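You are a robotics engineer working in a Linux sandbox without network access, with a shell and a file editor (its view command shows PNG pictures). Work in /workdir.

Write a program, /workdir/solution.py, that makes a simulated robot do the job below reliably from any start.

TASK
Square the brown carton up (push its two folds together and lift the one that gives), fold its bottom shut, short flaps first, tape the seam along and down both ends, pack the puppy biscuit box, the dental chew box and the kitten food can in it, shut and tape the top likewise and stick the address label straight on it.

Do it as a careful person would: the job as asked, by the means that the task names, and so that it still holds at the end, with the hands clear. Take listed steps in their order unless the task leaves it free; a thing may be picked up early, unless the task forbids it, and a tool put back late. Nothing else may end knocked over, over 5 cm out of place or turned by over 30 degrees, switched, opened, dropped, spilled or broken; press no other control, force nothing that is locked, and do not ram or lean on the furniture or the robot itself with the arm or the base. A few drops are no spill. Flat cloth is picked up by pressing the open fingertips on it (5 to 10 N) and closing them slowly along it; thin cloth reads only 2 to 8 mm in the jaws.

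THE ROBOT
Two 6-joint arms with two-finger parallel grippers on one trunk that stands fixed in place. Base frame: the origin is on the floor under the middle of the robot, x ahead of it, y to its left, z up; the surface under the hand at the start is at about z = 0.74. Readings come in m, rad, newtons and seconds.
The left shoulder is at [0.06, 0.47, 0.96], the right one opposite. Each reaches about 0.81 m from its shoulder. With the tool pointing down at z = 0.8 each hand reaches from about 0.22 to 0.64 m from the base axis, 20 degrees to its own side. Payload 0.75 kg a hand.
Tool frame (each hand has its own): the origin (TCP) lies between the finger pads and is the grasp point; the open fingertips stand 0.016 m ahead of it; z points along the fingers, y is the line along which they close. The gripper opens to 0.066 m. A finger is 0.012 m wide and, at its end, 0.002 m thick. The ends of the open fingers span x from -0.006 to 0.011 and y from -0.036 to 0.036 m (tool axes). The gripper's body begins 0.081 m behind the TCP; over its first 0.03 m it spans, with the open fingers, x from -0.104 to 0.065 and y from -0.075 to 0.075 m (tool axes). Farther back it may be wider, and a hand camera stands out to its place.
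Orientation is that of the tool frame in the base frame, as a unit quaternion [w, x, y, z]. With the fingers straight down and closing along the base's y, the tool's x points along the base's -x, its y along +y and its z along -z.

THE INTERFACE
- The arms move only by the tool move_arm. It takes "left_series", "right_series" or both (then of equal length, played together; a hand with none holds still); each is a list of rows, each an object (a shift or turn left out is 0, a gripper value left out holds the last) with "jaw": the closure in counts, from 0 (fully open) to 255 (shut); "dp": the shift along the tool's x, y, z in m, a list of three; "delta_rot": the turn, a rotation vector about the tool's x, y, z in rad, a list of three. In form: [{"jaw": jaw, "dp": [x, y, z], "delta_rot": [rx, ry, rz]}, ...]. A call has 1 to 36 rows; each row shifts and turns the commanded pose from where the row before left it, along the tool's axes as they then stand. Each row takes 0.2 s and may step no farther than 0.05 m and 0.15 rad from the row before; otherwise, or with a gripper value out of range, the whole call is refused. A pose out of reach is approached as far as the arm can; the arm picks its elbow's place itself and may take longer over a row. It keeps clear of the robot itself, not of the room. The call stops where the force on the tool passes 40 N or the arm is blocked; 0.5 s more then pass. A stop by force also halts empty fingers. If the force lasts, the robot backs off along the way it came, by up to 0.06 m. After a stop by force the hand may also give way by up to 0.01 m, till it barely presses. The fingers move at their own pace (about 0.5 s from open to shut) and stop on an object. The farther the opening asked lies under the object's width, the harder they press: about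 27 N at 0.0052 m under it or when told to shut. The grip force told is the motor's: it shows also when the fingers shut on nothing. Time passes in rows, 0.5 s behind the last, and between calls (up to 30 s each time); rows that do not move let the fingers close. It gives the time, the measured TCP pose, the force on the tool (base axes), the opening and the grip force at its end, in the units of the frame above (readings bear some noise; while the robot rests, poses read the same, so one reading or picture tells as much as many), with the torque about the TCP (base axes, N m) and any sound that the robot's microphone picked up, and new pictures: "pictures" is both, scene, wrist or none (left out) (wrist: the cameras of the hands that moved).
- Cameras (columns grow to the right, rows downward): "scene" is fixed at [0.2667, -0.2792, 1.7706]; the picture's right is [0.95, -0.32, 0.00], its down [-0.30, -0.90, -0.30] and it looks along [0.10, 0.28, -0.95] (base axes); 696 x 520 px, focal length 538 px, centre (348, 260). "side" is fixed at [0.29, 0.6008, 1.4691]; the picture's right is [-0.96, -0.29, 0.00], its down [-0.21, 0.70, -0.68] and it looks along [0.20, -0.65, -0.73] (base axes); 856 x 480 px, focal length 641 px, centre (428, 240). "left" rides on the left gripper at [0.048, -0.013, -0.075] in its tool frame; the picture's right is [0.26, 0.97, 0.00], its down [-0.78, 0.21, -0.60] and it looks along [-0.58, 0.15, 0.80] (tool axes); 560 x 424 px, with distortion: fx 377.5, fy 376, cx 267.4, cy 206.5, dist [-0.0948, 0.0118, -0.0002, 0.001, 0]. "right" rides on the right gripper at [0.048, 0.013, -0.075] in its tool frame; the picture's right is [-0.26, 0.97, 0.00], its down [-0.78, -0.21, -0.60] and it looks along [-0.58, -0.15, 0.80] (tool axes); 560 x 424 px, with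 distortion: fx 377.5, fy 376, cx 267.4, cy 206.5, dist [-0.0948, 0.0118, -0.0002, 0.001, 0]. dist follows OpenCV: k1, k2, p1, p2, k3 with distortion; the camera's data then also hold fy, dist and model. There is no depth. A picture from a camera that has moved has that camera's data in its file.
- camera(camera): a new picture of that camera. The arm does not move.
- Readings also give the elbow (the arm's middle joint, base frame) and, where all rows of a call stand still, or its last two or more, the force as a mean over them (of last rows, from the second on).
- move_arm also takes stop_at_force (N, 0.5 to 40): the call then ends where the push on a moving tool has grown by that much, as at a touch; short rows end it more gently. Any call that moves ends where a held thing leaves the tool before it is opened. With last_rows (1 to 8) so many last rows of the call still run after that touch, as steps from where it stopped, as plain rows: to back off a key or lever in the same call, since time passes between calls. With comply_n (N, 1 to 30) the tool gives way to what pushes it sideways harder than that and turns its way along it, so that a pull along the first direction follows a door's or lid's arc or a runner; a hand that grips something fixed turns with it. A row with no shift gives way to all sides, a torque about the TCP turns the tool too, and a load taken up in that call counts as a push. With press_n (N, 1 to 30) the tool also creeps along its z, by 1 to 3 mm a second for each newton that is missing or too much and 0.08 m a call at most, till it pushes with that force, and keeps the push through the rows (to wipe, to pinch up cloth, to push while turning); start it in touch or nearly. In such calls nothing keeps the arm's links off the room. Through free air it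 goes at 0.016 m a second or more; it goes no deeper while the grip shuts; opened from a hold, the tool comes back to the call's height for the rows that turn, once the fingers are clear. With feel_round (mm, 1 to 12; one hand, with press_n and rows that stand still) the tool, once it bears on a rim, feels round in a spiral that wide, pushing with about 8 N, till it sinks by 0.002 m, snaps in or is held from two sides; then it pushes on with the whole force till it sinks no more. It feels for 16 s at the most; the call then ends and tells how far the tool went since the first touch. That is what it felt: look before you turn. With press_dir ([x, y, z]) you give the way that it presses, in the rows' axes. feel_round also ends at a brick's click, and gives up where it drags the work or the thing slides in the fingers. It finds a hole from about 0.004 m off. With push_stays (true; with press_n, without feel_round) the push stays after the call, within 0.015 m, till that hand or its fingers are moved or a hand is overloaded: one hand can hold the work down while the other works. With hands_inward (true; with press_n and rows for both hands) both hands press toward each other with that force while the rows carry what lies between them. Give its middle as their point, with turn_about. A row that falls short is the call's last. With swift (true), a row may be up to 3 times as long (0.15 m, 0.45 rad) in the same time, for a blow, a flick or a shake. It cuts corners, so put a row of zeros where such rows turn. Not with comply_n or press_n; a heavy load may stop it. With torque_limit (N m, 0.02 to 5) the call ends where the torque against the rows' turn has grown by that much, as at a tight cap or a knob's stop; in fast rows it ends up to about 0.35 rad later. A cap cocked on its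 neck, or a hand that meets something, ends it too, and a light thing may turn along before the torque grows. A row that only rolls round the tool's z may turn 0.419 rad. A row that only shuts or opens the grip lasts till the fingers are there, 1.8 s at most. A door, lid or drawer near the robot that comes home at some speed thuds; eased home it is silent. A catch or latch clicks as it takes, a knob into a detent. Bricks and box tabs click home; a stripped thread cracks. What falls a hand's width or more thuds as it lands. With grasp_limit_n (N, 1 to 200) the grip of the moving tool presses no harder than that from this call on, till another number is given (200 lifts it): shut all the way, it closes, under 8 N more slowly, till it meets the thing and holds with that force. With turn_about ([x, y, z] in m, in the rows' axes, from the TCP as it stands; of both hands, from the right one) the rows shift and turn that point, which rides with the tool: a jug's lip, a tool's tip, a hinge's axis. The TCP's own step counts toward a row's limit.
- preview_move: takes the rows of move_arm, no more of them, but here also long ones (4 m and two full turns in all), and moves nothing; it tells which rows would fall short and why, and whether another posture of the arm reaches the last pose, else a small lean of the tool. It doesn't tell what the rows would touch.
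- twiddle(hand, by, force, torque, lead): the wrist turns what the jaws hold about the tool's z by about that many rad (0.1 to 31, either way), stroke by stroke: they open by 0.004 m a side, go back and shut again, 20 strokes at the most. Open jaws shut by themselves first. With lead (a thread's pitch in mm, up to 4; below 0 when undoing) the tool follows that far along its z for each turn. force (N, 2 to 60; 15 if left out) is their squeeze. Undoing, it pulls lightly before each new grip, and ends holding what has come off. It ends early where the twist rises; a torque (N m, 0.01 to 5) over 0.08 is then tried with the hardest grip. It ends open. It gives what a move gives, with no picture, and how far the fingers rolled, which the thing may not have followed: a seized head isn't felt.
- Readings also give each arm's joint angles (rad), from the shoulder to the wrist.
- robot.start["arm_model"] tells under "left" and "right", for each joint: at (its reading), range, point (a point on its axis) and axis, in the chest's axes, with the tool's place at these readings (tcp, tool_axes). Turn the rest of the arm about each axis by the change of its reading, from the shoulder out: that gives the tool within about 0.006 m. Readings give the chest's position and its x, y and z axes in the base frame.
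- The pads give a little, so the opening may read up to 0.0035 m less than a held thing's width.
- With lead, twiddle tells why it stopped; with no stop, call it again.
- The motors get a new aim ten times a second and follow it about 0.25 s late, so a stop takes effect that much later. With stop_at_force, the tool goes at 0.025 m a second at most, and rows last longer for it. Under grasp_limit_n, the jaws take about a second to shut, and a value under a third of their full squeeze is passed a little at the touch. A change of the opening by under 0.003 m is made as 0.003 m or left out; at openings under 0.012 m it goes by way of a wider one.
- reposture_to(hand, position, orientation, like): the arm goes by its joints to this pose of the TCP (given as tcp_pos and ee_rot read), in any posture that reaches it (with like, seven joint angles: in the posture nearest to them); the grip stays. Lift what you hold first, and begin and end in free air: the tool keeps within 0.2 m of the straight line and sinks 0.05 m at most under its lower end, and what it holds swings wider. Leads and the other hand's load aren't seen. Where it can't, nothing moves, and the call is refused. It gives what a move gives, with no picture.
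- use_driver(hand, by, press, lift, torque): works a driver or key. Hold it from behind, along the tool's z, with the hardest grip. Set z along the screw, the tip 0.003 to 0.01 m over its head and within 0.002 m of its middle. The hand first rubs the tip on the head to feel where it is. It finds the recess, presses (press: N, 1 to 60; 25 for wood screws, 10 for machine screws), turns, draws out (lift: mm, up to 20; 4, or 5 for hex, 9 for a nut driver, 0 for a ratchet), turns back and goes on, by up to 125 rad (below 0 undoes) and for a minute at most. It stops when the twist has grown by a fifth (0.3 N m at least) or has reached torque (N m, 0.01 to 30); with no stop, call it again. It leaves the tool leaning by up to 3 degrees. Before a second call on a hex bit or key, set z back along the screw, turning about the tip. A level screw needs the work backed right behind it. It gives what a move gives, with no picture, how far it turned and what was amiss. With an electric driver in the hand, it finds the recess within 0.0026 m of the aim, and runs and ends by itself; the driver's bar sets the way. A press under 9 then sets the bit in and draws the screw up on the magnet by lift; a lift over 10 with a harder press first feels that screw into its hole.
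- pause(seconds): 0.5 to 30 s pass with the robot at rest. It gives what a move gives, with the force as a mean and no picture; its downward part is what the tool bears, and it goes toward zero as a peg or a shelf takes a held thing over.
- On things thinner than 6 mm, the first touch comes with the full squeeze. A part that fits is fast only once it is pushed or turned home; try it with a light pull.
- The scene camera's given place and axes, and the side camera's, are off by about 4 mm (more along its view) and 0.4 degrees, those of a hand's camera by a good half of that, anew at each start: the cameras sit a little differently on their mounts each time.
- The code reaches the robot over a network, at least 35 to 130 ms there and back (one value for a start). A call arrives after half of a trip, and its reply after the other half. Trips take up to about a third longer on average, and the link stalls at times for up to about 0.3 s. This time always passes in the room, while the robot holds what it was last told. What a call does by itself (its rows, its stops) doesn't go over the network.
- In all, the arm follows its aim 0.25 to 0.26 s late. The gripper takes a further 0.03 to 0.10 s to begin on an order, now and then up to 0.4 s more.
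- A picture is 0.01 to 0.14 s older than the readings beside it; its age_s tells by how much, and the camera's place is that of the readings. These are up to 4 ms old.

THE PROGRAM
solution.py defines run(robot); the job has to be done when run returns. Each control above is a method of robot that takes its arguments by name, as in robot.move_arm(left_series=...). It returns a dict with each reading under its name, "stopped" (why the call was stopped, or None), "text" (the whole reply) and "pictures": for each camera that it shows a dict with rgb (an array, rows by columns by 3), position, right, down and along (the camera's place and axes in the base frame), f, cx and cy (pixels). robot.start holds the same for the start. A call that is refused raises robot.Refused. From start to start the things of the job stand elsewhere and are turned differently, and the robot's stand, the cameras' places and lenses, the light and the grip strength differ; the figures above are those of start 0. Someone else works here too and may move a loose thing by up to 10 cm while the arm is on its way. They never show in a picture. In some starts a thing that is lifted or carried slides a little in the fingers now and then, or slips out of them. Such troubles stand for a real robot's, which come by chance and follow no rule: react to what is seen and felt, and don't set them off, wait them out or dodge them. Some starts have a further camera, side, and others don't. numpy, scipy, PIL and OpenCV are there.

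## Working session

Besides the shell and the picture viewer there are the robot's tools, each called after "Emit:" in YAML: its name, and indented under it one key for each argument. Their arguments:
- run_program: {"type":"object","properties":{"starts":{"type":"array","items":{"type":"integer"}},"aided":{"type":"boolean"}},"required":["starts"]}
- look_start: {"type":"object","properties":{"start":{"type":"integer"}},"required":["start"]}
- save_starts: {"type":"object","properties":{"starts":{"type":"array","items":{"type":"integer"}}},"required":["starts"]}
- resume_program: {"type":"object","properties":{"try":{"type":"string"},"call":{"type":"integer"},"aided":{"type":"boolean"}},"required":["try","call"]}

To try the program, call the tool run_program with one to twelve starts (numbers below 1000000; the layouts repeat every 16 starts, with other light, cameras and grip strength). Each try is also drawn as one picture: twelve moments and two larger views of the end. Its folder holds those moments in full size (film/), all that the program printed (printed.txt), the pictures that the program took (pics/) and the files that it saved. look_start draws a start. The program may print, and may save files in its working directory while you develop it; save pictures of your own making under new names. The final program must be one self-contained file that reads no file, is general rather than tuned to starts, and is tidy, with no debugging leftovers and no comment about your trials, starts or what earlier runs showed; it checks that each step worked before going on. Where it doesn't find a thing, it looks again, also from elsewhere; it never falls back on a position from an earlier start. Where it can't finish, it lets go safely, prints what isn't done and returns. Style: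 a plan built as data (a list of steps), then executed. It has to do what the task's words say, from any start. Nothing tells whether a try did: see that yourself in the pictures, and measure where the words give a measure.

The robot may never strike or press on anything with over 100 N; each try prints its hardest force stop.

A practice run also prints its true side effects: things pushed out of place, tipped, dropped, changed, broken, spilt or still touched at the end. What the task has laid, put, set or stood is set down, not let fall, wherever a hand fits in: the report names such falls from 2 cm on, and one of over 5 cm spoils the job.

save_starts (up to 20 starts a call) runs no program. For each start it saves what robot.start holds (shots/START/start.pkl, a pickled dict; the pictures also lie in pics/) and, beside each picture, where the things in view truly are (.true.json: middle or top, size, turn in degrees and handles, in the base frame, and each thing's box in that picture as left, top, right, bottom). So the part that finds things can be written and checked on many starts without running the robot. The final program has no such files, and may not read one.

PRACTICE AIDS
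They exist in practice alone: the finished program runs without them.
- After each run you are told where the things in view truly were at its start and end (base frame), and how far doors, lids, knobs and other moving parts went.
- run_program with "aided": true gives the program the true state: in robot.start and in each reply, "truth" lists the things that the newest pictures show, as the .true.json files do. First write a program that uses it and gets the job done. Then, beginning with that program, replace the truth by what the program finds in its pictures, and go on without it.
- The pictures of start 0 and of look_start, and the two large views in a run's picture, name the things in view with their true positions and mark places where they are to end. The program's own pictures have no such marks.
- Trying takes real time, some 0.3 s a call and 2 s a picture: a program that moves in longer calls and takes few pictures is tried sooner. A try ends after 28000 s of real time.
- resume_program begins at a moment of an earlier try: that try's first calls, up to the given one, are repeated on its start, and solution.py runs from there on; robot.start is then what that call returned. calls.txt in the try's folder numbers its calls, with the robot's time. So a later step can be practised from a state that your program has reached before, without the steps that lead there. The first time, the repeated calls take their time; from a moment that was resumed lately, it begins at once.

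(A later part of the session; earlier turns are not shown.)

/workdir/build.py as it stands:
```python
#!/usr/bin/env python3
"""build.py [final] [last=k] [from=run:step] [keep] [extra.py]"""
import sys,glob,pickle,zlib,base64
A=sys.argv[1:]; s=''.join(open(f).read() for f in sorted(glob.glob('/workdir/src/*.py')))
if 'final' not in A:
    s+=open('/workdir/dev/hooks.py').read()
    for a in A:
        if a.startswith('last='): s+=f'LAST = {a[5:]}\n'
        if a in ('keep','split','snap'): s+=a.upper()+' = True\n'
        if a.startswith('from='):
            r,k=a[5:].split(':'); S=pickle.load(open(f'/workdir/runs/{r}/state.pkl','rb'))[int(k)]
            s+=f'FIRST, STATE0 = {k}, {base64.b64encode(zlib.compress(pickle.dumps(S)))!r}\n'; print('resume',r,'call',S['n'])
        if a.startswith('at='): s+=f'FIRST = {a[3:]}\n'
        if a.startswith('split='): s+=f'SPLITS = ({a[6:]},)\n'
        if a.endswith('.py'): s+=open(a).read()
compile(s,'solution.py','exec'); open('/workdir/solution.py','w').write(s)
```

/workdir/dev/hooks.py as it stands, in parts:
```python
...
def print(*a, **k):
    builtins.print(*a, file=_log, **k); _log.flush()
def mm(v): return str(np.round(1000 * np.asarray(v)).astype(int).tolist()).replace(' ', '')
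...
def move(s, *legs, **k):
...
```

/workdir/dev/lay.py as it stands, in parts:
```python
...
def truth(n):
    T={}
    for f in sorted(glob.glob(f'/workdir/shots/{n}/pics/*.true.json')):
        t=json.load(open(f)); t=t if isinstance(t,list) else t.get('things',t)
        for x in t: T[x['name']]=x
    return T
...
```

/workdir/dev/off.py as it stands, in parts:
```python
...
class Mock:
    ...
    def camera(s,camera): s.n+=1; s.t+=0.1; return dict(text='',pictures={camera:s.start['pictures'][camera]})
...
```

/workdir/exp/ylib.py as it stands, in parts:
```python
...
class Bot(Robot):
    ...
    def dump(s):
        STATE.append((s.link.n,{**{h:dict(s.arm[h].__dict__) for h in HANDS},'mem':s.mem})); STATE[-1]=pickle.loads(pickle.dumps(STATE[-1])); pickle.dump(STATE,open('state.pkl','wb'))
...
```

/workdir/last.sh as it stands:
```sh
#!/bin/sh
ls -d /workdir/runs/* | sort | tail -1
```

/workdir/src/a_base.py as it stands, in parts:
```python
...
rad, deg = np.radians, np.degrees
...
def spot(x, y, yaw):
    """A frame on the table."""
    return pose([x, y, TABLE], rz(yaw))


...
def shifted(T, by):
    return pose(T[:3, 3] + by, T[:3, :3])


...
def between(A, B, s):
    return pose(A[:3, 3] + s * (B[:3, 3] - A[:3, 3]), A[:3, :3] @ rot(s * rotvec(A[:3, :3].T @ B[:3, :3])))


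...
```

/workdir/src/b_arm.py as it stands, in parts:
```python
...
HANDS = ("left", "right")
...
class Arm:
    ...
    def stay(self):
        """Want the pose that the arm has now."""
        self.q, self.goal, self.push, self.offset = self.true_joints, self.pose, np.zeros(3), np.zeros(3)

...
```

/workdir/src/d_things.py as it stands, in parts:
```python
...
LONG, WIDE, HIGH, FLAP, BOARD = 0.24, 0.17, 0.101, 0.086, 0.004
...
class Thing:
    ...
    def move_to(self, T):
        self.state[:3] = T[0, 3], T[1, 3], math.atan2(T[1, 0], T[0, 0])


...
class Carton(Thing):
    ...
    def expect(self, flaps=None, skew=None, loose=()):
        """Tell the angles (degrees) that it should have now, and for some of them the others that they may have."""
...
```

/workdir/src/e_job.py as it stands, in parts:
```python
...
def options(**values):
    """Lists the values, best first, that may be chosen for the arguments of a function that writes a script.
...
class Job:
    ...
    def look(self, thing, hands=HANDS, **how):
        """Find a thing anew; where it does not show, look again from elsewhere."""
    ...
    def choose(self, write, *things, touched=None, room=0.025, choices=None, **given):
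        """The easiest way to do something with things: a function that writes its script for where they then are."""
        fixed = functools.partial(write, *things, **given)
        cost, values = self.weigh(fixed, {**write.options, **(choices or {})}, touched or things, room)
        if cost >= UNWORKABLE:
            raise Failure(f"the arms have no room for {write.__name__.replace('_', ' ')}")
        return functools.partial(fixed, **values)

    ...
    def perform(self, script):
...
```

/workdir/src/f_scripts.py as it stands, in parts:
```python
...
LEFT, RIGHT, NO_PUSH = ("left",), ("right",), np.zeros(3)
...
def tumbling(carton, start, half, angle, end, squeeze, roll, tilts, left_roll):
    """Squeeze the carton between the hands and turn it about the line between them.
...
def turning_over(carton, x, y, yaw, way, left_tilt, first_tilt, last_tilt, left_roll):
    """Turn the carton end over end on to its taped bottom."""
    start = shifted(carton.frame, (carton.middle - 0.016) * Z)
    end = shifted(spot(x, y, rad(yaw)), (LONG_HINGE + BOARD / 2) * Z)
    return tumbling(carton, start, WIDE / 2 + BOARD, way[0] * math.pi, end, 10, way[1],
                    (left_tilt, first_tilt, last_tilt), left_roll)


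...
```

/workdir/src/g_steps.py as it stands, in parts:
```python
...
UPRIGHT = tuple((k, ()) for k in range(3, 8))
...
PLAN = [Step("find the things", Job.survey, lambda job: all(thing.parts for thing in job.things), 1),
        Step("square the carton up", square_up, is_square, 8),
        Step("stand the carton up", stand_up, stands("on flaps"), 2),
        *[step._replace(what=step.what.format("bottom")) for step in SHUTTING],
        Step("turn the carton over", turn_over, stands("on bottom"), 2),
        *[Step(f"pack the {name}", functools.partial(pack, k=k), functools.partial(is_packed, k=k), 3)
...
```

```bash
cd /workdir; for s in 2 1 3; do echo == $s; sed -n '/STEP 1/,/STEP 2/p' runs/106_start$s/log.txt | cut -c1-140 | head -16; done; echo; sed -n '/STEP 6/,$p' runs/106_start1/log.txt | cut -c1-140
```

```text
== 2
STEP 1 square the carton up [30] t=55.2
  plan squaring 3.3 along:0.035 right_tilt:15 slide:0.12
  see[33] brown carton q0.51/3 [408,-155] [87,178,0,0,0,0] err[-7,-6,0] -1.4 | C[412,-149,742] y-92 t0 wall=2 
   .[34] l[381,-23,761] m[4,1,-1] F[0,0,1] w0 r[354,-433,776] m[-1,3,-1] F[1,0,1] w40 C[412,-149,742] y-92 t0 wall=2  
   .[35] l[381,-23,741] m[-6,-4,2] F[-2,2,7] w0 r[354,-435,748] m[-2,-1,1] F[-10,-1,18] w39 C[412,-149,742] y-92 t0 wall=2  
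   .[36] l[381,-23,741] m[-5,-1,2] F[-2,1,1] w0 r[354,-435,748] m[-2,-1,1] F[-10,-1,16] w39 C[412,-149,742] y-92 t0 wall=2  
   .[37] l[380,-32,741] m[-13,-18,5] F[1,-2,2] w0 r[356,-402,836] m[-1,12,3] F[0,0,0] w40 C[397,-174,742] y-87 t0 wall=2  
   .[38] l[381,-20,743] m[7,1,5] F[3,-4,-2] w0 r[354,-436,758] m[3,2,3] F[0,1,-2] w40 C[396,-175,744] y-86 t1 wall=2  
Trouble, trying to square the carton up: the carton's fold did not come up.
   .[39] l[387,-20,808] m[1,-1,2] F[1,-1,-2] w0 r[357,-434,820] m[-2,0,0] F[-1,-1,-2] w40 C[396,-175,742] y-87 t0 wall=2  
  see[44] brown carton q0.70/1 [390,-178] [93,180,0,0,0,0] err[-7,-4,-2] 0.0 | C[396,-175,742] y-87 t0 wall=2 
  plan squaring 0.6 along:0.035 right_tilt:15 left_roll:-1 slide:0.09
  see[47] brown carton q0.52/4 [390,-178] [93,179,0,0,0,0] err[-7,-4,-1] -0.3 | C[396,-175,742] y-87 t0 wall=2 
   .[48] l[348,-50,761] m[-2,0,0] F[1,-1,1] w0 r[366,-460,774] m[-2,1,0] F[0,-1,1] w40 C[396,-175,742] y-87 t0 wall=2  
   .[49] l[348,-50,741] m[-2,1,-4] F[-2,2,3] w0 r[366,-462,748] m[0,1,1] F[-6,-1,13] w39 C[396,-175,742] y-87 t0 wall=2  
   .[50] l[348,-50,741] m[-1,1,-4] F[-4,8,8] w0 r[366,-462,748] m[0,0,2] F[1,0,-1] w40 C[396,-175,742] y-87 t0 wall=2  
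== 1
STEP 1 square the carton up [30] t=55.3
  plan squaring 0.7 along:0.035 left_tilt:15 right_tilt:15 left_roll:-1 slide:0.03
  see[33] brown carton q0.64/1 [454,-108] [91,178,0,0,0,0] err[-5,5,0] 0.6 | C[460,-113,742] y-90 t0 wall=2 
   .[34] l[418,22,761] m[-2,4,-5] F[-2,2,2] w0 r[420,-388,776] m[0,0,1] F[0,0,2] w40 C[460,-113,742] y-90 t0 wall=2  
   .[35] l[418,22,741] m[1,-1,-1] F[0,1,1] w0 r[420,-390,748] m[-2,-1,-1] F[-8,-3,15] w39 C[460,-113,742] y-90 t0 wall=2  
   .[36] l[418,22,741] m[1,-1,-4] F[-1,2,6] w0 r[420,-390,748] m[-2,-1,-1] F[-13,-4,18] w39 C[460,-113,742] y-90 t0 wall=2  
   .[37] l[418,13,741] m[4,-2,-4] F[-1,11,5] w0 r[419,-357,836] m[6,-2,4] F[0,-9,1] w42 C[461,-117,742] y-90 t0 wall=31  
   .[39] l[418,-7,803] m[-1,-2,-1] F[2,-3,-2] w0 r[419,-408,902] m[3,2,2] F[-1,0,-2] w40 C[466,-144,742] y-90 t0 wall=26  
  see[44] brown carton q0.71/1 [468,-138] [90,156,0,0,0,0] err[2,5,-2] 0.3 | C[466,-144,742] y-90 t0 wall=26 
  plan squaring 0.4 along:0.035 left_tilt:15 left_roll:-1 slide:0.09
  see[47] brown carton q0.52/4 [462,-138] [90,154,0,0,0,0] err[-3,6,0] 0.3 | C[466,-144,742] y-90 t0 wall=26 
   .[48] l[426,-8,761] m[1,2,1] F[0,1,2] w0 r[429,-400,835] m[2,0,1] F[0,0,2] w40 C[466,-144,742] y-90 t0 wall=26  
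   .[49] l[426,-8,741] m[-1,4,-4] F[-5,8,9] w0 C[466,-144,742] y-90 t0 wall=26  
   .[50] l[426,-8,741] m[-1,1,-4] F[-9,12,13] w0 C[466,-144,742] y-90 t0 wall=26  
   .[53] r[428,-360,970] m[1,-1,3] F[0,1,-2] w40 C[465,-234,742] y-91 t0 wall=83  
  see[58] brown carton q0.64/1 [467,-227] [88,100,0,0,0,0] err[1,4,0] -0.6 | C[465,-234,742] y-91 t0 wall=83 
== 3
STEP 1 square the carton up [30] t=56.0
  plan squaring 0.3 along:0.02 slide:0.05
  see[33] brown carton q0.62/1 [367,-191] [92,178,0,0,0,0] err[-7,-2,0] -0.5 | C[373,-189,742] y-88 t0 wall=2 
   .[34] l[344,-62,761] m[0,1,0] F[1,0,1] w0 r[354,-472,776] m[-1,1,0] F[-1,0,1] w40 C[373,-189,742] y-88 t0 wall=2  
   .[35] l[344,-62,741] m[-1,1,-3] F[-3,3,4] w0 r[354,-474,748] m[-2,0,2] F[-8,-1,16] w39 C[373,-189,742] y-88 t0 wall=2  
   .[36] l[344,-62,741] m[0,2,-3] F[-5,9,10] w0 r[354,-474,748] m[0,-1,3] F[0,-1,0] w40 C[373,-189,742] y-88 t0 wall=2  
   .[37] l[344,-71,741] m[3,-4,-3] F[2,7,5] w0 r[354,-441,837] m[2,1,5] F[0,-6,1] w41 C[373,-192,742] y-88 t0 wall=30  
   .[39] l[345,-111,803] m[1,-2,1] F[2,-5,-2] w0 r[355,-512,903] m[2,3,4] F[-1,1,-2] w40 C[375,-238,742] y-88 t0 wall=25  
  see[44] brown carton q0.71/1 [364,-239] [91,155,0,0,0,0] err[-12,-1,0] -0.7 | C[375,-238,742] y-88 t0 wall=25 
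  plan squaring 0.3 along:0.035 slide:0.03
  see[47] brown carton q0.50/4 [367,-239] [92,155,0,0,0,0] err[-9,-1,1] -0.4 | C[375,-238,742] y-88 t0 wall=25 
   .[48] l[328,-110,761] m[4,3,0] F[0,-1,2] w0 r[339,-502,834] m[0,1,0] F[0,-1,1] w40 C[375,-238,742] y-88 t0 wall=25  
   .[49] l[328,-110,741] m[-3,0,-2] F[-2,6,4] w0 C[375,-238,742] y-88 t0 wall=25  
   .[50] l[328,-110,741] m[-3,-1,-2] F[-5,9,8] w0 C[375,-238,742] y-88 t0 wall=25  
   .[53] r[336,-402,970] m[1,-1,0] F[-1,1,-2] w40 C[375,-274,742] y-89 t0 wall=84  
  see[58] brown carton q0.68/1 [364,-277] [90,96,0,0,0,0] err[-11,-2,1] -1.1 | C[375,-274,742] y-89 t0 wall=83 

STEP 6 turn the carton over [180] t=436.6
  plan turning_over 0.3 x:0.42 y:-0.22 yaw:10 way:(-1, 166) left_tilt:20 last_tilt:22
   .[182] l[430,-9,856] m[2,3,0] F[-3,3,1] w0 r[329,-193,861] m[-1,-2,0] F[0,-1,3] w60 C[334,-183,876] y-29 t90 wall=89 bb=90 fb=90 lb=90 rb
   .[183] l[423,-22,856] m[1,0,0] F[-4,3,1] w0 r[337,-180,861] m[-1,-1,2] F[-1,-1,-3] w60 C[334,-183,876] y-29 t90 wall=89 bb=90 fb=90 lb=90
   .[184] l[423,-22,856] m[1,-2,1] F[4,11,2] w0 r[337,-180,861] m[1,0,4] F[-6,-10,0] w60 C[335,-183,878] y-29 t91 wall=89 bb=90 fb=90 lb=90 
   .[185] l[423,-22,926] m[-1,1,-2] F[4,9,-4] w0 r[337,-180,930] m[0,2,2] F[-3,-8,-3] w60 C[335,-181,945] y-31 t96 wall=89 bb=90 fb=90 lb=90
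   .[186] l[422,-30,926] m[-2,0,1] F[10,5,-2] w0 r[344,-192,930] m[-1,1,-1] F[-6,-7,0] w60 C[338,-192,942] y-27 t95 wall=89 bb=90 fb=90 lb=9
   .[187] l[420,-38,926] m[0,0,2] F[9,4,-3] w0 r[352,-204,930] m[-3,3,-2] F[-6,-8,1] w60 C[342,-202,940] y-24 t94 wall=89 bb=90 fb=90 lb=90 
   .[188] l[419,-46,926] m[0,0,1] F[8,3,0] w0 r[360,-216,930] m[-3,2,-4] F[-6,-6,1] w60 C[346,-213,937] y-21 t93 wall=89 bb=90 fb=90 lb=90 r
   .[189] l[417,-54,926] m[0,0,2] F[8,4,-2] w0 r[369,-227,930] m[-3,2,-4] F[-4,-9,1] w60 C[352,-224,935] y-16 t91 wall=89 bb=90 fb=90 lb=90 
   .[190] l[416,-63,926] m[-1,1,2] F[7,4,-2] w0 r[377,-238,930] m[-2,2,-5] F[-4,-7,0] w60 C[359,-236,932] y-12 t90 wall=89 bb=90 fb=90 lb=90
   .[191] l[414,-71,926] m[-1,0,3] F[6,4,-1] w0 r[385,-249,930] m[-1,1,-4] F[-4,-8,0] w60 C[367,-248,929] y61 t91 wall=89 bb=90 fb=90 lb=90 
   .[192] l[413,-81,926] m[1,1,3] F[6,4,-2] w0 r[394,-259,930] m[-1,2,-4] F[-3,-9,1] w60 C[376,-258,926] y170 t91 wall=89 bb=90 fb=90 lb=90 
   .[193] l[411,-90,926] m[1,1,3] F[5,6,-2] w0 r[402,-270,930] m[-1,2,-4] F[-1,-7,0] w60 C[385,-269,923] y175 t92 wall=89 bb=90 fb=90 lb=90 
   .[194] l[409,-100,926] m[1,1,2] F[4,5,-2] w0 r[410,-279,930] m[-1,1,-2] F[-1,-8,-2] w60 C[395,-281,923] y179 t93 wall=89 bb=90 fb=90 lb=9
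   .[195] l[408,-110,926] m[-7,-4,4] F[3,1,-1] w0 r[419,-289,930] m[-4,6,-1] F[0,-3,-2] w60 C[422,-294,825] y-175 t93 wall=89 bb=90 bt=5 fb=
   .[196] l[406,-120,926] m[-16,-9,8] F[-2,2,0] w0 r[427,-299,930] m[-8,17,4] F[0,-1,1] w60 C[435,-289,792] y-169 t89 wall=89 bb=90 bt=6 fb=
   .[197] l[404,-131,926] m[-13,-10,9] F[-2,3,4] w0 r[435,-308,930] m[-10,24,10] F[-5,0,12] w60 C[446,-297,792] y-167 t90 wall=89 bb=90 fb=9
   TXT 198 stopped in row 4 (right hand): the force on the tool passed its limit at 47 N (the readings are from after the stop); the command
   .[198] l[391,-144,935] m[0,0,0] F[0,0,3] w0 r[425,-281,942] m[0,0,0] F[-1,0,3] w60 C[446,-297,792] y-167 t90 wall=89 bb=90 bt=4 fb=90 rb=
Trouble, trying to turn the carton over: a move was stopped (stopped in row 4 (right hand): the force on the tool passed its limit at 47 N (
   .[199]  C[446,-297,792] y-167 t90 wall=89 bb=90 fb=90 rb=90  
   .[200] l[391,-144,995] m[0,1,21] F[1,0,-2] w0 r[425,-281,1002] m[0,-1,7] F[0,-1,-2] w60 C[446,-297,792] y-167 t90 wall=89 bb=90 fb=90 rb=
  see[207] brown carton q0.58/3 [428,-213] [13,90,90,90,90,90] err[3,0,85] 0.3 | C[446,-297,792] y-167 t90 wall=89 bb=90 fb=90 rb=90 
  plan turning_over 0.5 x:0.42 y:-0.19 left_tilt:20 last_tilt:22
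   .[209] l[404,-110,856] m[0,1,-2] F[-2,3,1] w0 r[452,-314,861] m[-2,0,-1] F[-2,0,0] w60 C[446,-297,792] y-167 t90 wall=89 bb=90 fb=90 lb=9
   .[210] l[408,-125,856] m[1,1,-1] F[-2,4,1] w0 r[449,-299,861] m[0,0,1] F[3,0,-3] w60 C[447,-299,792] y-167 t90 wall=89 bb=90 fb=90 rb=90 
   .[211] l[408,-125,856] m[-1,-3,4] F[-3,10,1] w0 r[449,-299,861] m[-1,3,1] F[5,-9,-2] w60 C[447,-300,792] y-166 t90 wall=89 bb=90 bt=6 fb=
   .[212] l[408,-125,926] m[-10,-13,7] F[0,1,-2] w0 r[449,-299,930] m[-8,20,2] F[2,0,-2] w60 C[451,-304,833] y-160 t104 wall=89 bb=90 bt=4 f
   .[213] l[409,-122,926] m[-14,-15,8] F[-1,2,-2] w0 r[447,-298,930] m[-9,23,0] F[-3,0,1] w60 C[435,-269,792] y-163 t90 wall=89 bb=90 bt=4 f
   .[214] l[410,-120,926] m[-16,-17,10] F[-3,4,2] w0 r[444,-296,930] m[-9,22,0] F[0,0,1] w60 C[435,-269,792] y-163 t90 wall=89 bb=90 bt=4 fb
   .[215] l[411,-118,926] m[-17,-17,5] F[-2,2,1] w0 r[442,-295,930] m[-11,23,-3] F[0,0,1] w60 C[435,-269,792] y-163 t90 wall=89 bb=90 bt=4 f
   .[216] l[412,-116,926] m[-18,-17,5] F[-3,3,1] w0 r[439,-293,930] m[-10,22,1] F[4,0,-2] w60 C[435,-269,792] y-163 t90 wall=89 bb=90 bt=4 f
   .[217] l[413,-113,926] m[-19,-19,6] F[-3,3,2] w0 r[437,-291,930] m[-9,22,0] F[3,0,-2] w60 C[435,-269,792] y-163 t90 wall=89 bb=90 bt=4 fb
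   .[218] l[414,-111,926] m[-19,-19,6] F[-3,4,2] w0 r[435,-290,930] m[-10,21,-1] F[3,0,-2] w60 C[431,-268,792] y-164 t90 wall=89 bb=90 bt=4 
   .[219] l[415,-109,926] m[-21,-20,6] F[-3,3,2] w0 r[432,-288,930] m[-10,20,1] F[2,0,-2] w60 C[426,-266,792] y-166 t90 wall=89 bb=90 bt=4 f
   .[220] l[416,-107,926] m[-21,-19,4] F[-4,3,1] w0 r[430,-286,930] m[-9,20,1] F[2,-2,-3] w60 C[422,-264,792] y-167 t90 wall=89 bb=90 bt=4 f
   .[221] l[417,-105,926] m[-22,-21,5] F[-4,3,0] w0 r[427,-285,930] m[-9,20,1] F[2,-1,-1] w60 C[418,-262,792] y-168 t90 wall=89 bb=90 bt=5 f
   .[222] l[418,-103,926] m[-23,-20,4] F[-4,3,2] w0 r[425,-283,930] m[-9,20,2] F[0,-2,-1] w60 C[416,-261,792] y-169 t90 wall=89 bb=90 bt=5 f
   .[223] l[419,-101,926] m[-23,-21,6] F[-2,2,1] w0 r[422,-281,930] m[-8,20,2] F[-3,0,1] w60 C[416,-261,792] y-169 t90 wall=89 bb=90 bt=4 fb
   .[224] l[420,-99,926] m[-25,-22,5] F[-3,3,1] w0 r[420,-279,930] m[-7,19,1] F[-3,0,0] w60 C[416,-261,792] y-169 t90 wall=89 bb=90 bt=4 fb=
   TXT 225 stopped in row 7 (right hand): the force on the tool passed its limit at 47 N (the readings are from after the stop); the command
   .[225] l[397,-131,932] m[0,0,0] F[4,-3,1] w0 r[413,-245,919] m[0,0,0] F[0,-1,3] w66 C[417,-261,792] y-168 t90 wall=89 bb=90 bt=11 fb=90 f
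Trouble, trying to turn the carton over: a move was stopped (stopped in row 7 (right hand): the force on the tool passed its limit at 47 N (
   .[226]  C[418,-254,792] y-168 t90 wall=89 bb=90 bt=6 fb=90 ft=4 lb=90  
   .[227] l[397,-131,992] m[2,2,19] F[1,0,-2] w0 r[413,-245,979] m[0,1,7] F[0,0,-2] w60 C[418,-251,792] y-168 t90 wall=89 bb=90 bt=6 fb=90 r
  see[234] brown carton q0.56/2 [401,-162] [13,90,90,90,90,90] err[3,4,85] 1.2 | C[418,-251,792] y-168 t90 wall=89 bb=90 bt=6 fb=90 rb=90 
NOT DONE turn the carton over
END [234] t=514.2
```

```bash
cd /workdir; sed -n '/STEP 2/,$p' runs/106_start3/log.txt | grep -v '^   \.\[' | cut -c1-170; echo; sed -n '/STEP 2/,/STEP 6/p' runs/106_start1/log.txt | grep -v '^   \.\[' | cut -c1-150; grep -E 'STEP|plan|see' runs/106_start3/log.txt | sed -n 8,18p | cut -c1-150
```

```text
STEP 2 stand the carton up [58] t=144.1
  plan standing_up 0.1 above:0.045
  see[77] brown carton q0.73/1 [402,-159] [-88,89,1,1,1,1] err[-9,-2,1] -1.2 | C[324,-159,876] y-87 t90 wall=88 
STEP 3 fold the short flaps of the bottom [77] t=175.0
  plan write 0.0 
  plan folding_short_flaps 0.0 
  see[86] brown carton q0.78/1 [401,-159] [-88,88,83,2,81,-1] err[-8,-2,1] -0.7 | C[322,-158,876] y-87 t90 wall=88 lb=81 rb=81 
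STEP 4 fold the long flaps of the bottom [86] t=202.5
  plan write 0.3 x:0.36 yaw:-18
  plan shifting 0.0 
  see[96] brown carton q0.73/1 [363,-144] [-18,87,82,1,80,0] err[-8,-2,1] -0.4 | C[341,-223,876] y-18 t90 wall=88 lb=81 rb=81 
  plan write 0.3 left_swivel:15
  plan folding_long_flaps 0.3 left_swivel:15
  see[115] brown carton q0.72/1 [364,-146] [-20,90,87,50,87,52] err[-8,-2,1] -1.6 | C[343,-226,876] y-18 t90 wall=89 bb=51 fb=52 lb=88 rb=88 
STEP 5 tape the bottom [115] t=282.8
  plan holding_shut 0.0 
  see[122] brown carton q0.74/1 [364,-147] [-19,90,90,90,90,90] err[-7,-1,1] -1.2 | C[342,-227,876] y-18 t90 wall=89 bb=90 fb=90 lb=90 rb=90 
  plan taking_the_gun 0.0 swivel:5
  see[124] tape gun q0.57/1 [360,-555] -1 err[-19,0] -2.1 z0.769 t0
   g[130] goal[181,-372,-81] m[3,-1,2] true[363,-332,-97] off[-1,-1,0] F[0,0,-6] w22 lm[-2,1,-4] 
  plan taping 0.0 
  grip[137] [50,0,13] 41.8 err handle[-10,-2,23] centre[-8,-9,25]
  plan taping 0.0 
   g[139] goal[145,-6,-55] m[2,0,-3] true[141,18,-75] off[0,0,0] F[-1,0,-3] w22 lm[-2,1,-4] 
   g[140] goal[133,-5,-55] m[-2,2,5] true[143,17,-74] off[-1,0,2] F[9,2,-3] w23 lm[-2,1,-4] 
   g[141] goal[133,-5,-28] m[-6,2,6] true[143,19,-46] off[-2,-1,-2] F[2,0,-7] w24 lm[-2,1,-4] 
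   g[142] goal[133,-5,-4] m[-7,0,-1] true[143,16,-30] off[-6,-3,-6] F[3,-1,-7] w24 lm[-2,1,-4] 
Trouble, trying to tape the bottom: the tape did not stick to the carton.
   g[143] goal[130,-13,55] m[4,3,-1] true[132,12,34] off[0,0,0] F[-5,-3,-8] w22 lm[-1,0,3] 
  see[148] brown carton q0.56/2 [352,-138] [-18,90,90,90,90,90] err[-8,-1,1] -1.3 | C[333,-219,876] y-17 t90 wall=89 bb=50 fb=53 lb=88 rb=88 
  plan holding_shut 0.0 
  see[155] brown carton q0.69/1 [352,-139] [-18,90,90,90,90,90] err[-8,-1,1] -0.5 | C[333,-220,876] y-17 t90 wall=89 bb=90 fb=90 lb=90 rb=90 
  plan taking_the_gun 0.0 swivel:5
  see[159] tape gun q0.00/5 NOT FOUND C[333,-221,876] y-17 t90 wall=89 bb=90 fb=90 lb=90 rb=90 
  see[163] tape gun q0.10/5 NOT FOUND C[333,-221,876] y-17 t90 wall=89 bb=90 fb=90 lb=90 rb=90 
  see[167] tape gun q0.10/5 NOT FOUND C[333,-221,876] y-17 t90 wall=89 bb=90 fb=90 lb=90 rb=90 
  see[171] tape gun q0.52/5 [549,-247] 55
  plan taking_the_gun 8932.2 swivel:15
Trouble, trying to tape the bottom: the arms have no room for taking the gun.
  see[177] brown carton q0.58/1 [352,-137] [-18,90,90,90,90,90] err[-8,0,1] -1.3 | C[333,-219,876] y-17 t90 wall=89 bb=53 fb=53 lb=88 rb=88 
NOT DONE tape the bottom
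END [177] t=401.4

STEP 2 stand the carton up [69] t=165.3
  plan standing_up 0.7 above:0.045 right_tilt:15
  see[88] brown carton q0.72/1 [394,-158] [-90,90,0,5,-2,0] err[3,5,1] 0.1 | C[304,-163,876] y-90 t90 wall=90 
STEP 3 fold the short flaps of the bottom [88] t=196.1
  plan write 0.0 
  plan folding_short_flaps 0.0 
  see[97] brown carton q0.75/1 [392,-157] [-90,90,84,0,84,0] err[2,5,1] 0.2 | C[303,-161,876] y-90 t90 wall=90 lb=82 rb=81 
STEP 4 fold the long flaps of the bottom [97] t=223.3
  plan write 2.7 x:0.38 y:-0.1 press_swivel:15 press_lane:-0.03
  plan shifting 3.1 
  see[107] brown carton q0.68/1 [383,-102] [-25,88,84,-3,82,-2] err[2,4,1] 0.9 | C[340,-183,876] y-26 t90 wall=88 lb=82 rb=81 
  plan write 1.8 
  plan folding_long_flaps 0.8 press_roll:-1 press_lane:-0.05
  see[125] brown carton q0.66/1 [382,-105] [-27,90,87,55,87,53] err[1,5,1] 0.4 | C[341,-187,876] y-27 t90 wall=89 bb=51 fb=51 lb=88 rb=88 
STEP 5 tape the bottom [125] t=301.5
  plan holding_shut 0.0 
  see[132] brown carton q0.66/1 [382,-107] [-27,90,90,90,90,90] err[1,6,1] 0.1 | C[340,-189,876] y-27 t90 wall=90 bb=90 fb=90 ft=3 lb=90 rb=90 
  plan taking_the_gun 0.0 swivel:5
  see[134] tape gun q0.65/1 [388,-537] 4 err[6,4] -0.7 z0.769 t0
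   g[140] goal[256,-339,-81] m[4,0,5] true[417,-272,-83] off[-1,0,0] F[1,1,-6] w22 lm[-2,1,-4] 
  plan taping 0.0 
  grip[146] [58,0,19] 50.2 err handle[7,4,-5] centre[4,4,-6]
  plan taping 0.0 
   g[148] goal[148,6,-55] m[2,-1,5] true[151,5,-46] off[0,0,0] F[2,1,-4] w22 lm[-2,1,-4] 
   g[149] goal[136,6,-55] m[-5,0,1] true[139,8,-51] off[-1,1,-3] F[8,5,-4] w22 lm[-2,1,-4] rip
   g[150] goal[136,6,-28] m[-8,1,4] true[139,7,-23] off[-5,1,-4] F[2,-3,-7] w23 lm[-2,1,-4] 
   g[151] goal[136,6,-4] m[-11,-1,-8] true[141,4,-12] off[-8,0,-7] F[0,-4,-7] w23 lm[-2,1,-4] rip
   g[153] goal[59,6,12] m[-7,-5,-6] true[58,-2,10] off[-8,0,-7] F[2,4,3] w22 lm[-2,1,-4] rip,rip
   g[154] goal[25,5,12] m[-1,-3,-6] true[29,-1,10] off[-3,4,-6] F[2,4,2] w22 lm[-2,1,-4] rip
   g[155] goal[-16,4,12] m[2,0,-5] true[-12,1,10] off[-2,6,-6] F[1,3,1] w22 lm[-2,1,-4] rip
   g[156] goal[-12,1,12] m[-3,1,-5] true[-9,-1,10] off[-4,6,-5] F[0,1,0] w22 lm[3,2,-4] 
   g[158] goal[-12,6,12] m[-3,1,-5] true[-9,3,10] off[-4,6,-5] F[0,0,0] w22 lm[-2,2,-2] 
   g[159] goal[-53,5,12] m[3,3,-7] true[-40,5,11] off[-4,6,-5] F[1,-3,3] w22 lm[-2,0,-3] rip, rip
   g[160] goal[-93,4,12] m[-2,5,-6] true[-84,6,11] off[-5,4,-7] F[2,-3,2] w22 lm[-3,1,-4] rip, rip
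   g[162] goal[-134,2,-26] m[2,-5,-7] true[-130,-2,-38] off[-4,0,-6] F[-3,-1,-4] w22 lm[-2,0,-3] rip,rip
   g[163] goal[-134,2,-43] m[5,0,0] true[-130,-4,-51] off[2,4,-1] F[-4,-1,-3] w22 lm[-3,1,-4] 
   g[164] goal[-134,2,-60] m[7,0,0] true[-131,-4,-73] off[5,4,-1] F[-6,-1,-2] w23 lm[-3,1,-4] 
   g[166] goal[-237,-6,35] m[9,4,-1] true[-240,0,33] off[7,4,-1] F[2,-4,-7] w23 lm[0,0,-1] snap
  plan laying_the_gun_down 0.0 swivel:5
  see[175] tape gun q0.52/5 [403,-563] 18 err[17,-18] 9.2 z0.769 t0
  see[180] brown carton q0.66/1 [379,-102] [-29,90,90,90,90,90] err[2,5,1] 0.4 | C[334,-183,876] y-29 t90 wall=89 bb=90 fb=90 lb=90 rb=90 
STEP 6 turn the carton over [180] t=436.6
STEP 1 square the carton up [30] t=56.0
  plan squaring 0.3 along:0.02 slide:0.05
  see[33] brown carton q0.62/1 [367,-191] [92,178,0,0,0,0] err[-7,-2,0] -0.5 | C[373,-189,742] y-88 t0 wall=2 
  see[44] brown carton q0.71/1 [364,-239] [91,155,0,0,0,0] err[-12,-1,0] -0.7 | C[375,-238,742] y-88 t0 wall=25 
  plan squaring 0.3 along:0.035 slide:0.03
  see[47] brown carton q0.50/4 [367,-239] [92,155,0,0,0,0] err[-9,-1,1] -0.4 | C[375,-238,742] y-88 t0 wall=25 
  see[58] brown carton q0.68/1 [364,-277] [90,96,0,0,0,0] err[-11,-2,1] -1.1 | C[375,-274,742] y-89 t0 wall=83 
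STEP 2 stand the carton up [58] t=144.1
  plan standing_up 0.1 above:0.045
  see[77] brown carton q0.73/1 [402,-159] [-88,89,1,1,1,1] err[-9,-2,1] -1.2 | C[324,-159,876] y-87 t90 wall=88 
STEP 3 fold the short flaps of the bottom [77] t=175.0
```

```bash
cd /workdir; cat > dev/x4.py <<'E'
def turn_over(job):
    carton = job.carton
    write = job.choose(turning_over, carton)
    S = write(); r = job.robot; L = r.link
    job.perform(S[:14])
    a, b = S[13], S[15]
    def show():
        T = L.truth; print('      ', ' '.join(f"{''.join(w[0] for w in n.split()[2:])}{mm(t['centre'])}" for n, t in sorted(T.items()) if n.startswith('brown carton') and ('wall' in n or n == 'brown carton')), 'M', np.round(L.last['left_moment'], 2), np.round(L.last['right_moment'], 2))
    show()
    r.move(dict(dwell=15)); show()
    for s in np.linspace(0, 1, 11)[1:]:
        r.move(dict(left=between(a['left'], b['left'], s), right=between(a['right'], b['right'], s))); show(); L.camera(camera='left'); L.camera(camera='scene')
        if L.truth['brown carton']['centre'][2] < 0.82: break
    pickle.dump(L.truth, open('truth.pkl', 'wb'))
    raise KeyError
PLAN[6] = PLAN[6]._replace(act=turn_over)
E
./build.py from=106_start1:6 last=6 dev/x4.py
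```

```text
resume 106_start1 call 180
```

Emit:
resume_program:
  try: "106_start1"
  call: 180
  aided: true

```text
start 1: the program ran to its end; ended at 465 s after 23 calls; force stops 0; side effects: wj carton back top is still touched; wj carton front top is still touched; picture: runs/107_start1/film.png
truly, at the start (base frame, m): brown carton middle [0.46, -0.113, 0.742], turned -90.0 degrees; puppy biscuit box middle [0.481, 0.086, 0.759], turned 70.0 degrees; brown carton inside top [0.415, -0.113, 0.828], turned -90.0 degrees; dental chew box middle [0.313, 0.223, 0.756], turned 93.0 degrees; kitten food can middle [0.317, 0.087, 0.759], turned 77.0 degrees; address label middle [0.575, 0.147, 0.815], turned -90.0 degrees; brown carton left bottom flap middle [0.37, -0.077, 0.749], turned to 0.0 degrees (shut 90.0, open 0.0); brown carton front bottom flap middle [0.366, -0.113, 0.742], turned to 0.0 degrees (shut 90.0, open 0.0); brown carton back bottom flap middle [0.366, -0.282, 0.752], turned to 0.0 degrees (shut 90.0, open 0.0); brown carton left wall middle [0.46, -0.077, 0.749], turned to 2.0 degrees (shut 90.0, open 0.0); orange ball middle [0.327, 0.301, 0.762], turned -90.0 degrees; brown carton right bottom flap middle [0.37, -0.318, 0.745], turned to -0.0 degrees (shut 90.0, open 0.0); brown carton back wall middle [0.46, -0.282, 0.752], turned to 178.0 degrees (shut 90.0, open 0.0); blue ball middle [0.389, 0.301, 0.762], turned -90.0 degrees; brown carton right wall middle [0.46, -0.318, 0.745], turned to 2.0 degrees (shut 90.0, open 0.0); brown carton left top flap middle [0.55, -0.077, 0.749], turned to 0.0 degrees (shut 90.0, open 0.0)
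truly, at the end (base frame, m): brown carton middle [0.402, -0.293, 0.792], turned -171.0 degrees; puppy biscuit box middle [0.481, 0.086, 0.759], turned 70.0 degrees; dental chew box middle [0.313, 0.223, 0.756], turned 93.0 degrees; kitten food can middle [0.317, 0.087, 0.759], turned 77.0 degrees; address label middle [0.575, 0.147, 0.815], turned -90.0 degrees; brown carton back top flap middle [0.374, -0.125, 0.886], turned to 5.0 degrees (shut 90.0, open 0.0); brown carton front top flap middle [0.401, -0.289, 0.886], turned to 4.8 degrees (shut 90.0, open 0.0); brown carton back wall middle [0.373, -0.122, 0.792], turned to 90.9 degrees (shut 90.0, open 0.0); brown carton left top flap middle [0.508, -0.189, 0.882], turned to 0.2 degrees (shut 90.0, open 0.0); brown carton right top flap middle [0.267, -0.226, 0.882], turned to -0.2 degrees (shut 90.0, open 0.0); brown carton back bottom flap middle [0.38, -0.164, 0.742], turned to 90.2 degrees (shut 90.0, open 0.0); brown carton front bottom flap middle [0.395, -0.25, 0.742], turned to 90.2 degrees (shut 90.0, open 0.0); brown carton left wall middle [0.508, -0.189, 0.792], turned to 89.1 degrees (shut 90.0, open 0.0); brown carton right wall middle [0.267, -0.226, 0.792], turned to 89.1 degrees (shut 90.0, open 0.0); brown carton left bottom flap middle [0.466, -0.196, 0.746], turned to 90.0 degrees (shut 90.0, open 0.0); red tape gun middle [0.476, -0.514, 0.769], turned 9.0 degrees
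truly, parts that move: brown carton left bottom flap turns from 90 (shut) to 0 (open) degrees: 0 at the start, 0 to 138.3 on the way, 90 at the end; brown carton front bottom flap turns from 90 (shut) to 0 (open) degrees: 0 at the start, -0.4 to 90.3 on the way, 90.2 at the end; brown carton back bottom flap turns from 90 (shut) to 0 (open) degrees: 0 at the start, 0 to 90.3 on the way, 90.2 at the end; brown carton left wall turns from 90 (shut) to 0 (open) degrees: 2 at the start, 2 to 135 on the way, 89.1 at the end; brown carton right bottom flap turns from 90 (shut) to 0 (open) degrees: -0 at the start, -0 to 137.4 on the way, 90 at the end; brown carton back wall turns from 90 (shut) to 0 (open) degrees: 178 at the start, 45 to 178 on the way, 90.9 at the end; brown carton right wall turns from 90 (shut) to 0 (open) degrees: 2 at the start, 2 to 135 on the way, 89.1 at the end; brown carton left top flap turns from 90 (shut) to 0 (open) degrees: 0 at the start, 0 to 0.2 on the way, 0.2 at the end
```

```bash
cd /workdir; d=$(./last.sh); cut -c1-150 $d/log.txt | head -40; ls $d/pics/*.png | xargs -n1 basename | tr '\n' ' '
```

```text
STEP 6 turn the carton over [180] t=0
  plan turning_over 0.3 x:0.42 y:-0.22 yaw:10 way:(-1, 166) left_tilt:20 last_tilt:22
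   .[182] l[430,-9,856] m[3,3,1] F[-4,4,1] w0 r[329,-193,861] m[-1,-2,-2] F[0,-1,1] w60 C[334,-183,876] y-29 t90 wall=89 bb=90 fb=90 lb=90 rb=90  
   .[183] l[423,-22,856] m[2,-1,0] F[1,13,2] w0 r[337,-180,861] m[1,0,4] F[-7,-11,-2] w60 C[335,-183,877] y-29 t90 wall=89 bb=90 fb=90 lb=90 rb=90  
   .[184] l[409,-100,926] m[-1,2,2] F[4,4,-2] w0 r[410,-279,930] m[-1,2,-1] F[0,-9,-3] w60 C[395,-280,924] y179 t93 wall=89 bb=90 fb=90 lb=90 rb=90  
       [395,-280,924] bw[388,-107,916] lw[478,-195,834] rw[305,-192,1006] M [ 0.06 -0.02 -0.08] [-0.01  0.01 -0.06]
   .[185] l[409,-100,926] m[-1,1,4] F[3,6,-1] w0 r[410,-279,930] m[-1,2,0] F[1,-9,-3] w60 C[396,-281,925] y179 t94 wall=89 bb=90 fb=90 lb=90 rb=90  
       [396,-281,925] bw[388,-107,915] lw[479,-196,834] rw[305,-192,1006] M [ 0.05 -0.01 -0.06] [ 0.   -0.01 -0.08]
   .[186] l[409,-102,926] m[0,2,4] F[3,7,-2] w0 r[412,-281,930] m[-1,2,-1] F[0,-9,-2] w60 C[398,-282,924] y179 t93 wall=89 bb=90 fb=90 lb=90 rb=90  
       [398,-282,924] bw[390,-109,916] lw[485,-196,839] rw[303,-194,1001] M [ 0.06 -0.01 -0.02] [ 0.03  0.02 -0.04]
   .[189] l[409,-104,926] m[-1,2,4] F[3,6,-2] w0 r[414,-283,930] m[-1,2,-1] F[1,-8,-2] w60 C[400,-284,924] y180 t94 wall=89 bb=90 fb=90 lb=90 rb=90  
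       [400,-284,924] bw[390,-111,914] lw[490,-198,843] rw[300,-197,996] M [ 0.05 -0.04 -0.02] [ 0.01  0.05 -0.05]
   .[192] l[408,-106,926] m[1,2,4] F[3,5,-2] w0 r[415,-285,930] m[-1,1,-1] F[0,-9,-2] w60 C[402,-286,923] y-179 t93 wall=89 bb=90 fb=90 lb=90 rb=90  
       [402,-286,923] bw[392,-113,914] lw[496,-199,847] rw[298,-201,990] M [ 0.08  0.01 -0.08] [ 0.04  0.03 -0.07]
   .[195] l[408,-108,926] m[-1,1,5] F[3,7,-2] w0 r[417,-287,930] m[-1,2,0] F[1,-9,-2] w60 C[404,-288,923] y-179 t94 wall=89 bb=90 fb=90 lb=90 rb=90  
       [404,-288,923] bw[392,-116,913] lw[501,-200,852] rw[296,-204,984] M [ 0.05 -0.03 -0.03] [ 0.03  0.04 -0.03]
   .[198] l[408,-110,926] m[-1,1,3] F[3,6,-2] w0 r[419,-289,930] m[1,1,0] F[0,-8,-1] w60 C[408,-291,923] y-178 t94 wall=89 bb=90 fb=90 lb=90  
       [408,-291,923] bw[393,-118,911] lw[506,-201,857] rw[295,-207,978] M [ 0.02  0.02 -0.05] [ 0.    0.03 -0.05]
   .[201] l[407,-112,926] m[-21,-10,5] F[0,2,-1] w0 r[420,-291,930] m[-5,11,2] F[1,-2,-1] w60 C[401,-292,792] y-172 t90 wall=89 bb=90 bt=5 fb=90 ft=4 
       [401,-292,792] bw[374,-121,792] lw[508,-189,792] rw[267,-224,792] M [ 0.06 -0.04 -0.01] [-0.04  0.05  0.03]
Traceback (most recent call last):
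  File "solution.py", line 2036, in run
    if not carry_out(job, step): print('NOT DONE', step.what); break
           ~~~~~~~~~^^^^^^^^^^^
  File "solution.py", line 1905, in carry_out
    step.act(job)
    ~~~~~~~~^^^^^
  File "solution.py", line 2058, in turn_over
    raise KeyError
KeyError

END [203] t=464.8
215_side.png 222_left.png 223_scene.png 225_left.png 226_scene.png 228_left.png 229_scene.png 231_left.png 232_scene.png 234_left.png 235_scene.png 237_left.png 238_scene.png 
```

```bash
cd /workdir; cat > dev/x4.py <<'E'
@options(**dict(turning_over.options, way=((1, 166), (1, -14), (1, 14), (1, -166))))
def lifting(carton, x, y, yaw, way, left_tilt, first_tilt, last_tilt, left_roll):
    start = shifted(carton.frame, (carton.middle + 0.016) * Z)
    end = shifted(carton.frame, 0.2 * Z)
    return tumbling(carton, start, WIDE / 2 + BOARD, rad(-75 if abs(way[1]) > 90 and way[1] > 0 else 75), end, 10, way[1], (left_tilt, 22, 22), left_roll)
def turn_over(job):
    carton = job.carton; r = job.robot; L = r.link
    for h in HANDS: r.arm[h].sent = r.arm[h].read_pose; r.arm[h].anchored = False; r.arm[h].stay(); r.arm[h].opening = r.arm[h].width
    r.move(dict(left=0.03 * Y + 0.05 * Z, right=-0.03 * Y + 0.05 * Z))
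    carton.stance = "on bottom"; carton.move_to(spot(0.388, -0.207, rad(9))); carton.expect(flaps=(0, 0, 0, 0), loose=UPRIGHT[1:]); job.look(carton)
    S = job.choose(lifting, carton)()
    job.perform(S[:-3])
    job.perform([dict(l, dwell=0) for l in S[4:-3][::-1]] + [dict(S[2], push=S[3]['push'], speed=0.01), dict(S[1], push=dict(left=NO_PUSH, right=NO_PUSH))])
    raise KeyError
PLAN[6] = PLAN[6]._replace(act=turn_over)
E
./build.py from=106_start1:6 last=6 split dev/x4.py; tail -3 runs/107_start1/calls.txt
```

```text
resume 106_start1 call 180
201 464.8 s move_arm
202 464.9 s camera
203 465.0 s camera
```

Emit:
resume_program:
  try: "107_start1"
  call: 201
  aided: true

```text
start 1: the program ran to its end; ended at 469 s after 3 calls; force stops 0; side effects: none; picture: runs/108_start1/film.png
truly, at the start (base frame, m): brown carton middle [0.46, -0.113, 0.742], turned -90.0 degrees; puppy biscuit box middle [0.481, 0.086, 0.759], turned 70.0 degrees; brown carton inside top [0.415, -0.113, 0.828], turned -90.0 degrees; dental chew box middle [0.313, 0.223, 0.756], turned 93.0 degrees; kitten food can middle [0.317, 0.087, 0.759], turned 77.0 degrees; address label middle [0.575, 0.147, 0.815], turned -90.0 degrees; brown carton left bottom flap middle [0.37, -0.077, 0.749], turned to 0.0 degrees (shut 90.0, open 0.0); brown carton front bottom flap middle [0.366, -0.113, 0.742], turned to 0.0 degrees (shut 90.0, open 0.0); brown carton back bottom flap middle [0.366, -0.282, 0.752], turned to 0.0 degrees (shut 90.0, open 0.0); brown carton left wall middle [0.46, -0.077, 0.749], turned to 2.0 degrees (shut 90.0, open 0.0); orange ball middle [0.327, 0.301, 0.762], turned -90.0 degrees; brown carton right bottom flap middle [0.37,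 -0.318, 0.745], turned to -0.0 degrees (shut 90.0, open 0.0); brown carton back wall middle [0.46, -0.282, 0.752], turned to 178.0 degrees (shut 90.0, open 0.0); blue ball middle [0.389, 0.301, 0.762], turned -90.0 degrees; brown carton right wall middle [0.46, -0.318, 0.745], turned to 2.0 degrees (shut 90.0, open 0.0); brown carton left top flap middle [0.55, -0.077, 0.749], turned to 0.0 degrees (shut 90.0, open 0.0)
truly, at the end (base frame, m): brown carton middle [0.402, -0.293, 0.792], turned -171.0 degrees; puppy biscuit box middle [0.481, 0.086, 0.759], turned 70.0 degrees; dental chew box middle [0.313, 0.223, 0.756], turned 93.0 degrees; kitten food can middle [0.317, 0.087, 0.759], turned 77.0 degrees; address label middle [0.575, 0.147, 0.815], turned -90.0 degrees; brown carton left top flap middle [0.508, -0.189, 0.882], turned to 0.2 degrees (shut 90.0, open 0.0); brown carton front top flap middle [0.402, -0.292, 0.886], turned to 1.3 degrees (shut 90.0, open 0.0); brown carton back top flap middle [0.373, -0.122, 0.886], turned to 1.0 degrees (shut 90.0, open 0.0); brown carton left wall middle [0.508, -0.189, 0.792], turned to 89.1 degrees (shut 90.0, open 0.0); brown carton right top flap middle [0.267, -0.226, 0.882], turned to -0.2 degrees (shut 90.0, open 0.0); brown carton left bottom flap middle [0.466, -0.196, 0.746], turned to 90.0 degrees (shut 90.0, open 0.0); brown carton back wall middle [0.373, -0.122, 0.792], turned to 90.9 degrees (shut 90.0, open 0.0); brown carton front bottom flap middle [0.395, -0.25, 0.742], turned to 90.2 degrees (shut 90.0, open 0.0); red tape gun middle [0.476, -0.514, 0.769], turned 9.0 degrees; spinner game leaflet middle [0.811, -0.414, 0.873], turned 90.0 degrees; brown carton right wall middle [0.267,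 -0.226, 0.792], turned to 89.1 degrees (shut 90.0, open 0.0)
truly, parts that move: brown carton left bottom flap turns from 90 (shut) to 0 (open) degrees: 0 at the start, 0 to 90 on the way, 90 at the end; brown carton front bottom flap turns from 90 (shut) to 0 (open) degrees: 0 at the start, 0 to 90.2 on the way, 90.2 at the end; brown carton back bottom flap turns from 90 (shut) to 0 (open) degrees: 0 at the start, 0 to 90.3 on the way, 90.2 at the end; brown carton left wall turns from 90 (shut) to 0 (open) degrees: 2 at the start, 2 to 89.4 on the way, 89.1 at the end; brown carton right bottom flap turns from 90 (shut) to 0 (open) degrees: -0 at the start, -0 to 90 on the way, 90 at the end; brown carton back wall turns from 90 (shut) to 0 (open) degrees: 178 at the start, 90.6 to 178 on the way, 90.9 at the end; brown carton right wall turns from 90 (shut) to 0 (open) degrees: 2 at the start, 2 to 89.4 on the way, 89.1 at the end; brown carton left top flap turns from 90 (shut) to 0 (open) degrees: 0 at the start, 0 to 0.2 on the way, 0.2 at the end
```

```bash
cd /workdir; d=$(./last.sh); cut -c1-130 $d/log.txt | head -40
```

```text
STEP 6 turn the carton over [180] t=0
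   .[181] l[219,102,1090] m[171,-160,-137] F[3,-4,-2] w66 r[545,-318,1081] m[-93,-20,-167] F[-3,1,1] w66 C[402,-293,792] y-171 t90
   TXT 182 right hand out of reach, approached as far as the arm can: row 6 (row 6: joint 2 at its end (1 is at the shoulder); sho
Trouble, trying to turn the carton over: a move was stopped (out of reach).
   .[183]  C[402,-293,792] y-171 t90 wall=89 fb=90 lb=90  
   .[183] l[448,-194,1042] m[3,0,22] F[0,0,-1] w66 r[580,-278,942] m[1,0,22] F[3,0,-2] w66 C[402,-293,792] y-171 t90 wall=89 fb=90
Could not recover: the left arm cannot reach [ 0.444 -0.179  1.095].
NOT DONE turn the carton over
END [183] t=469.1
```

```bash
cd /workdir; sed -i 's/for h in HANDS: r.arm\[h\].sent/for h in HANDS: r.arm[h].read(L.start); r.arm[h].sent/' dev/x4.py; ./build.py from=106_start1:6 last=6 split dev/x4.py
```

```text
resume 106_start1 call 180
```

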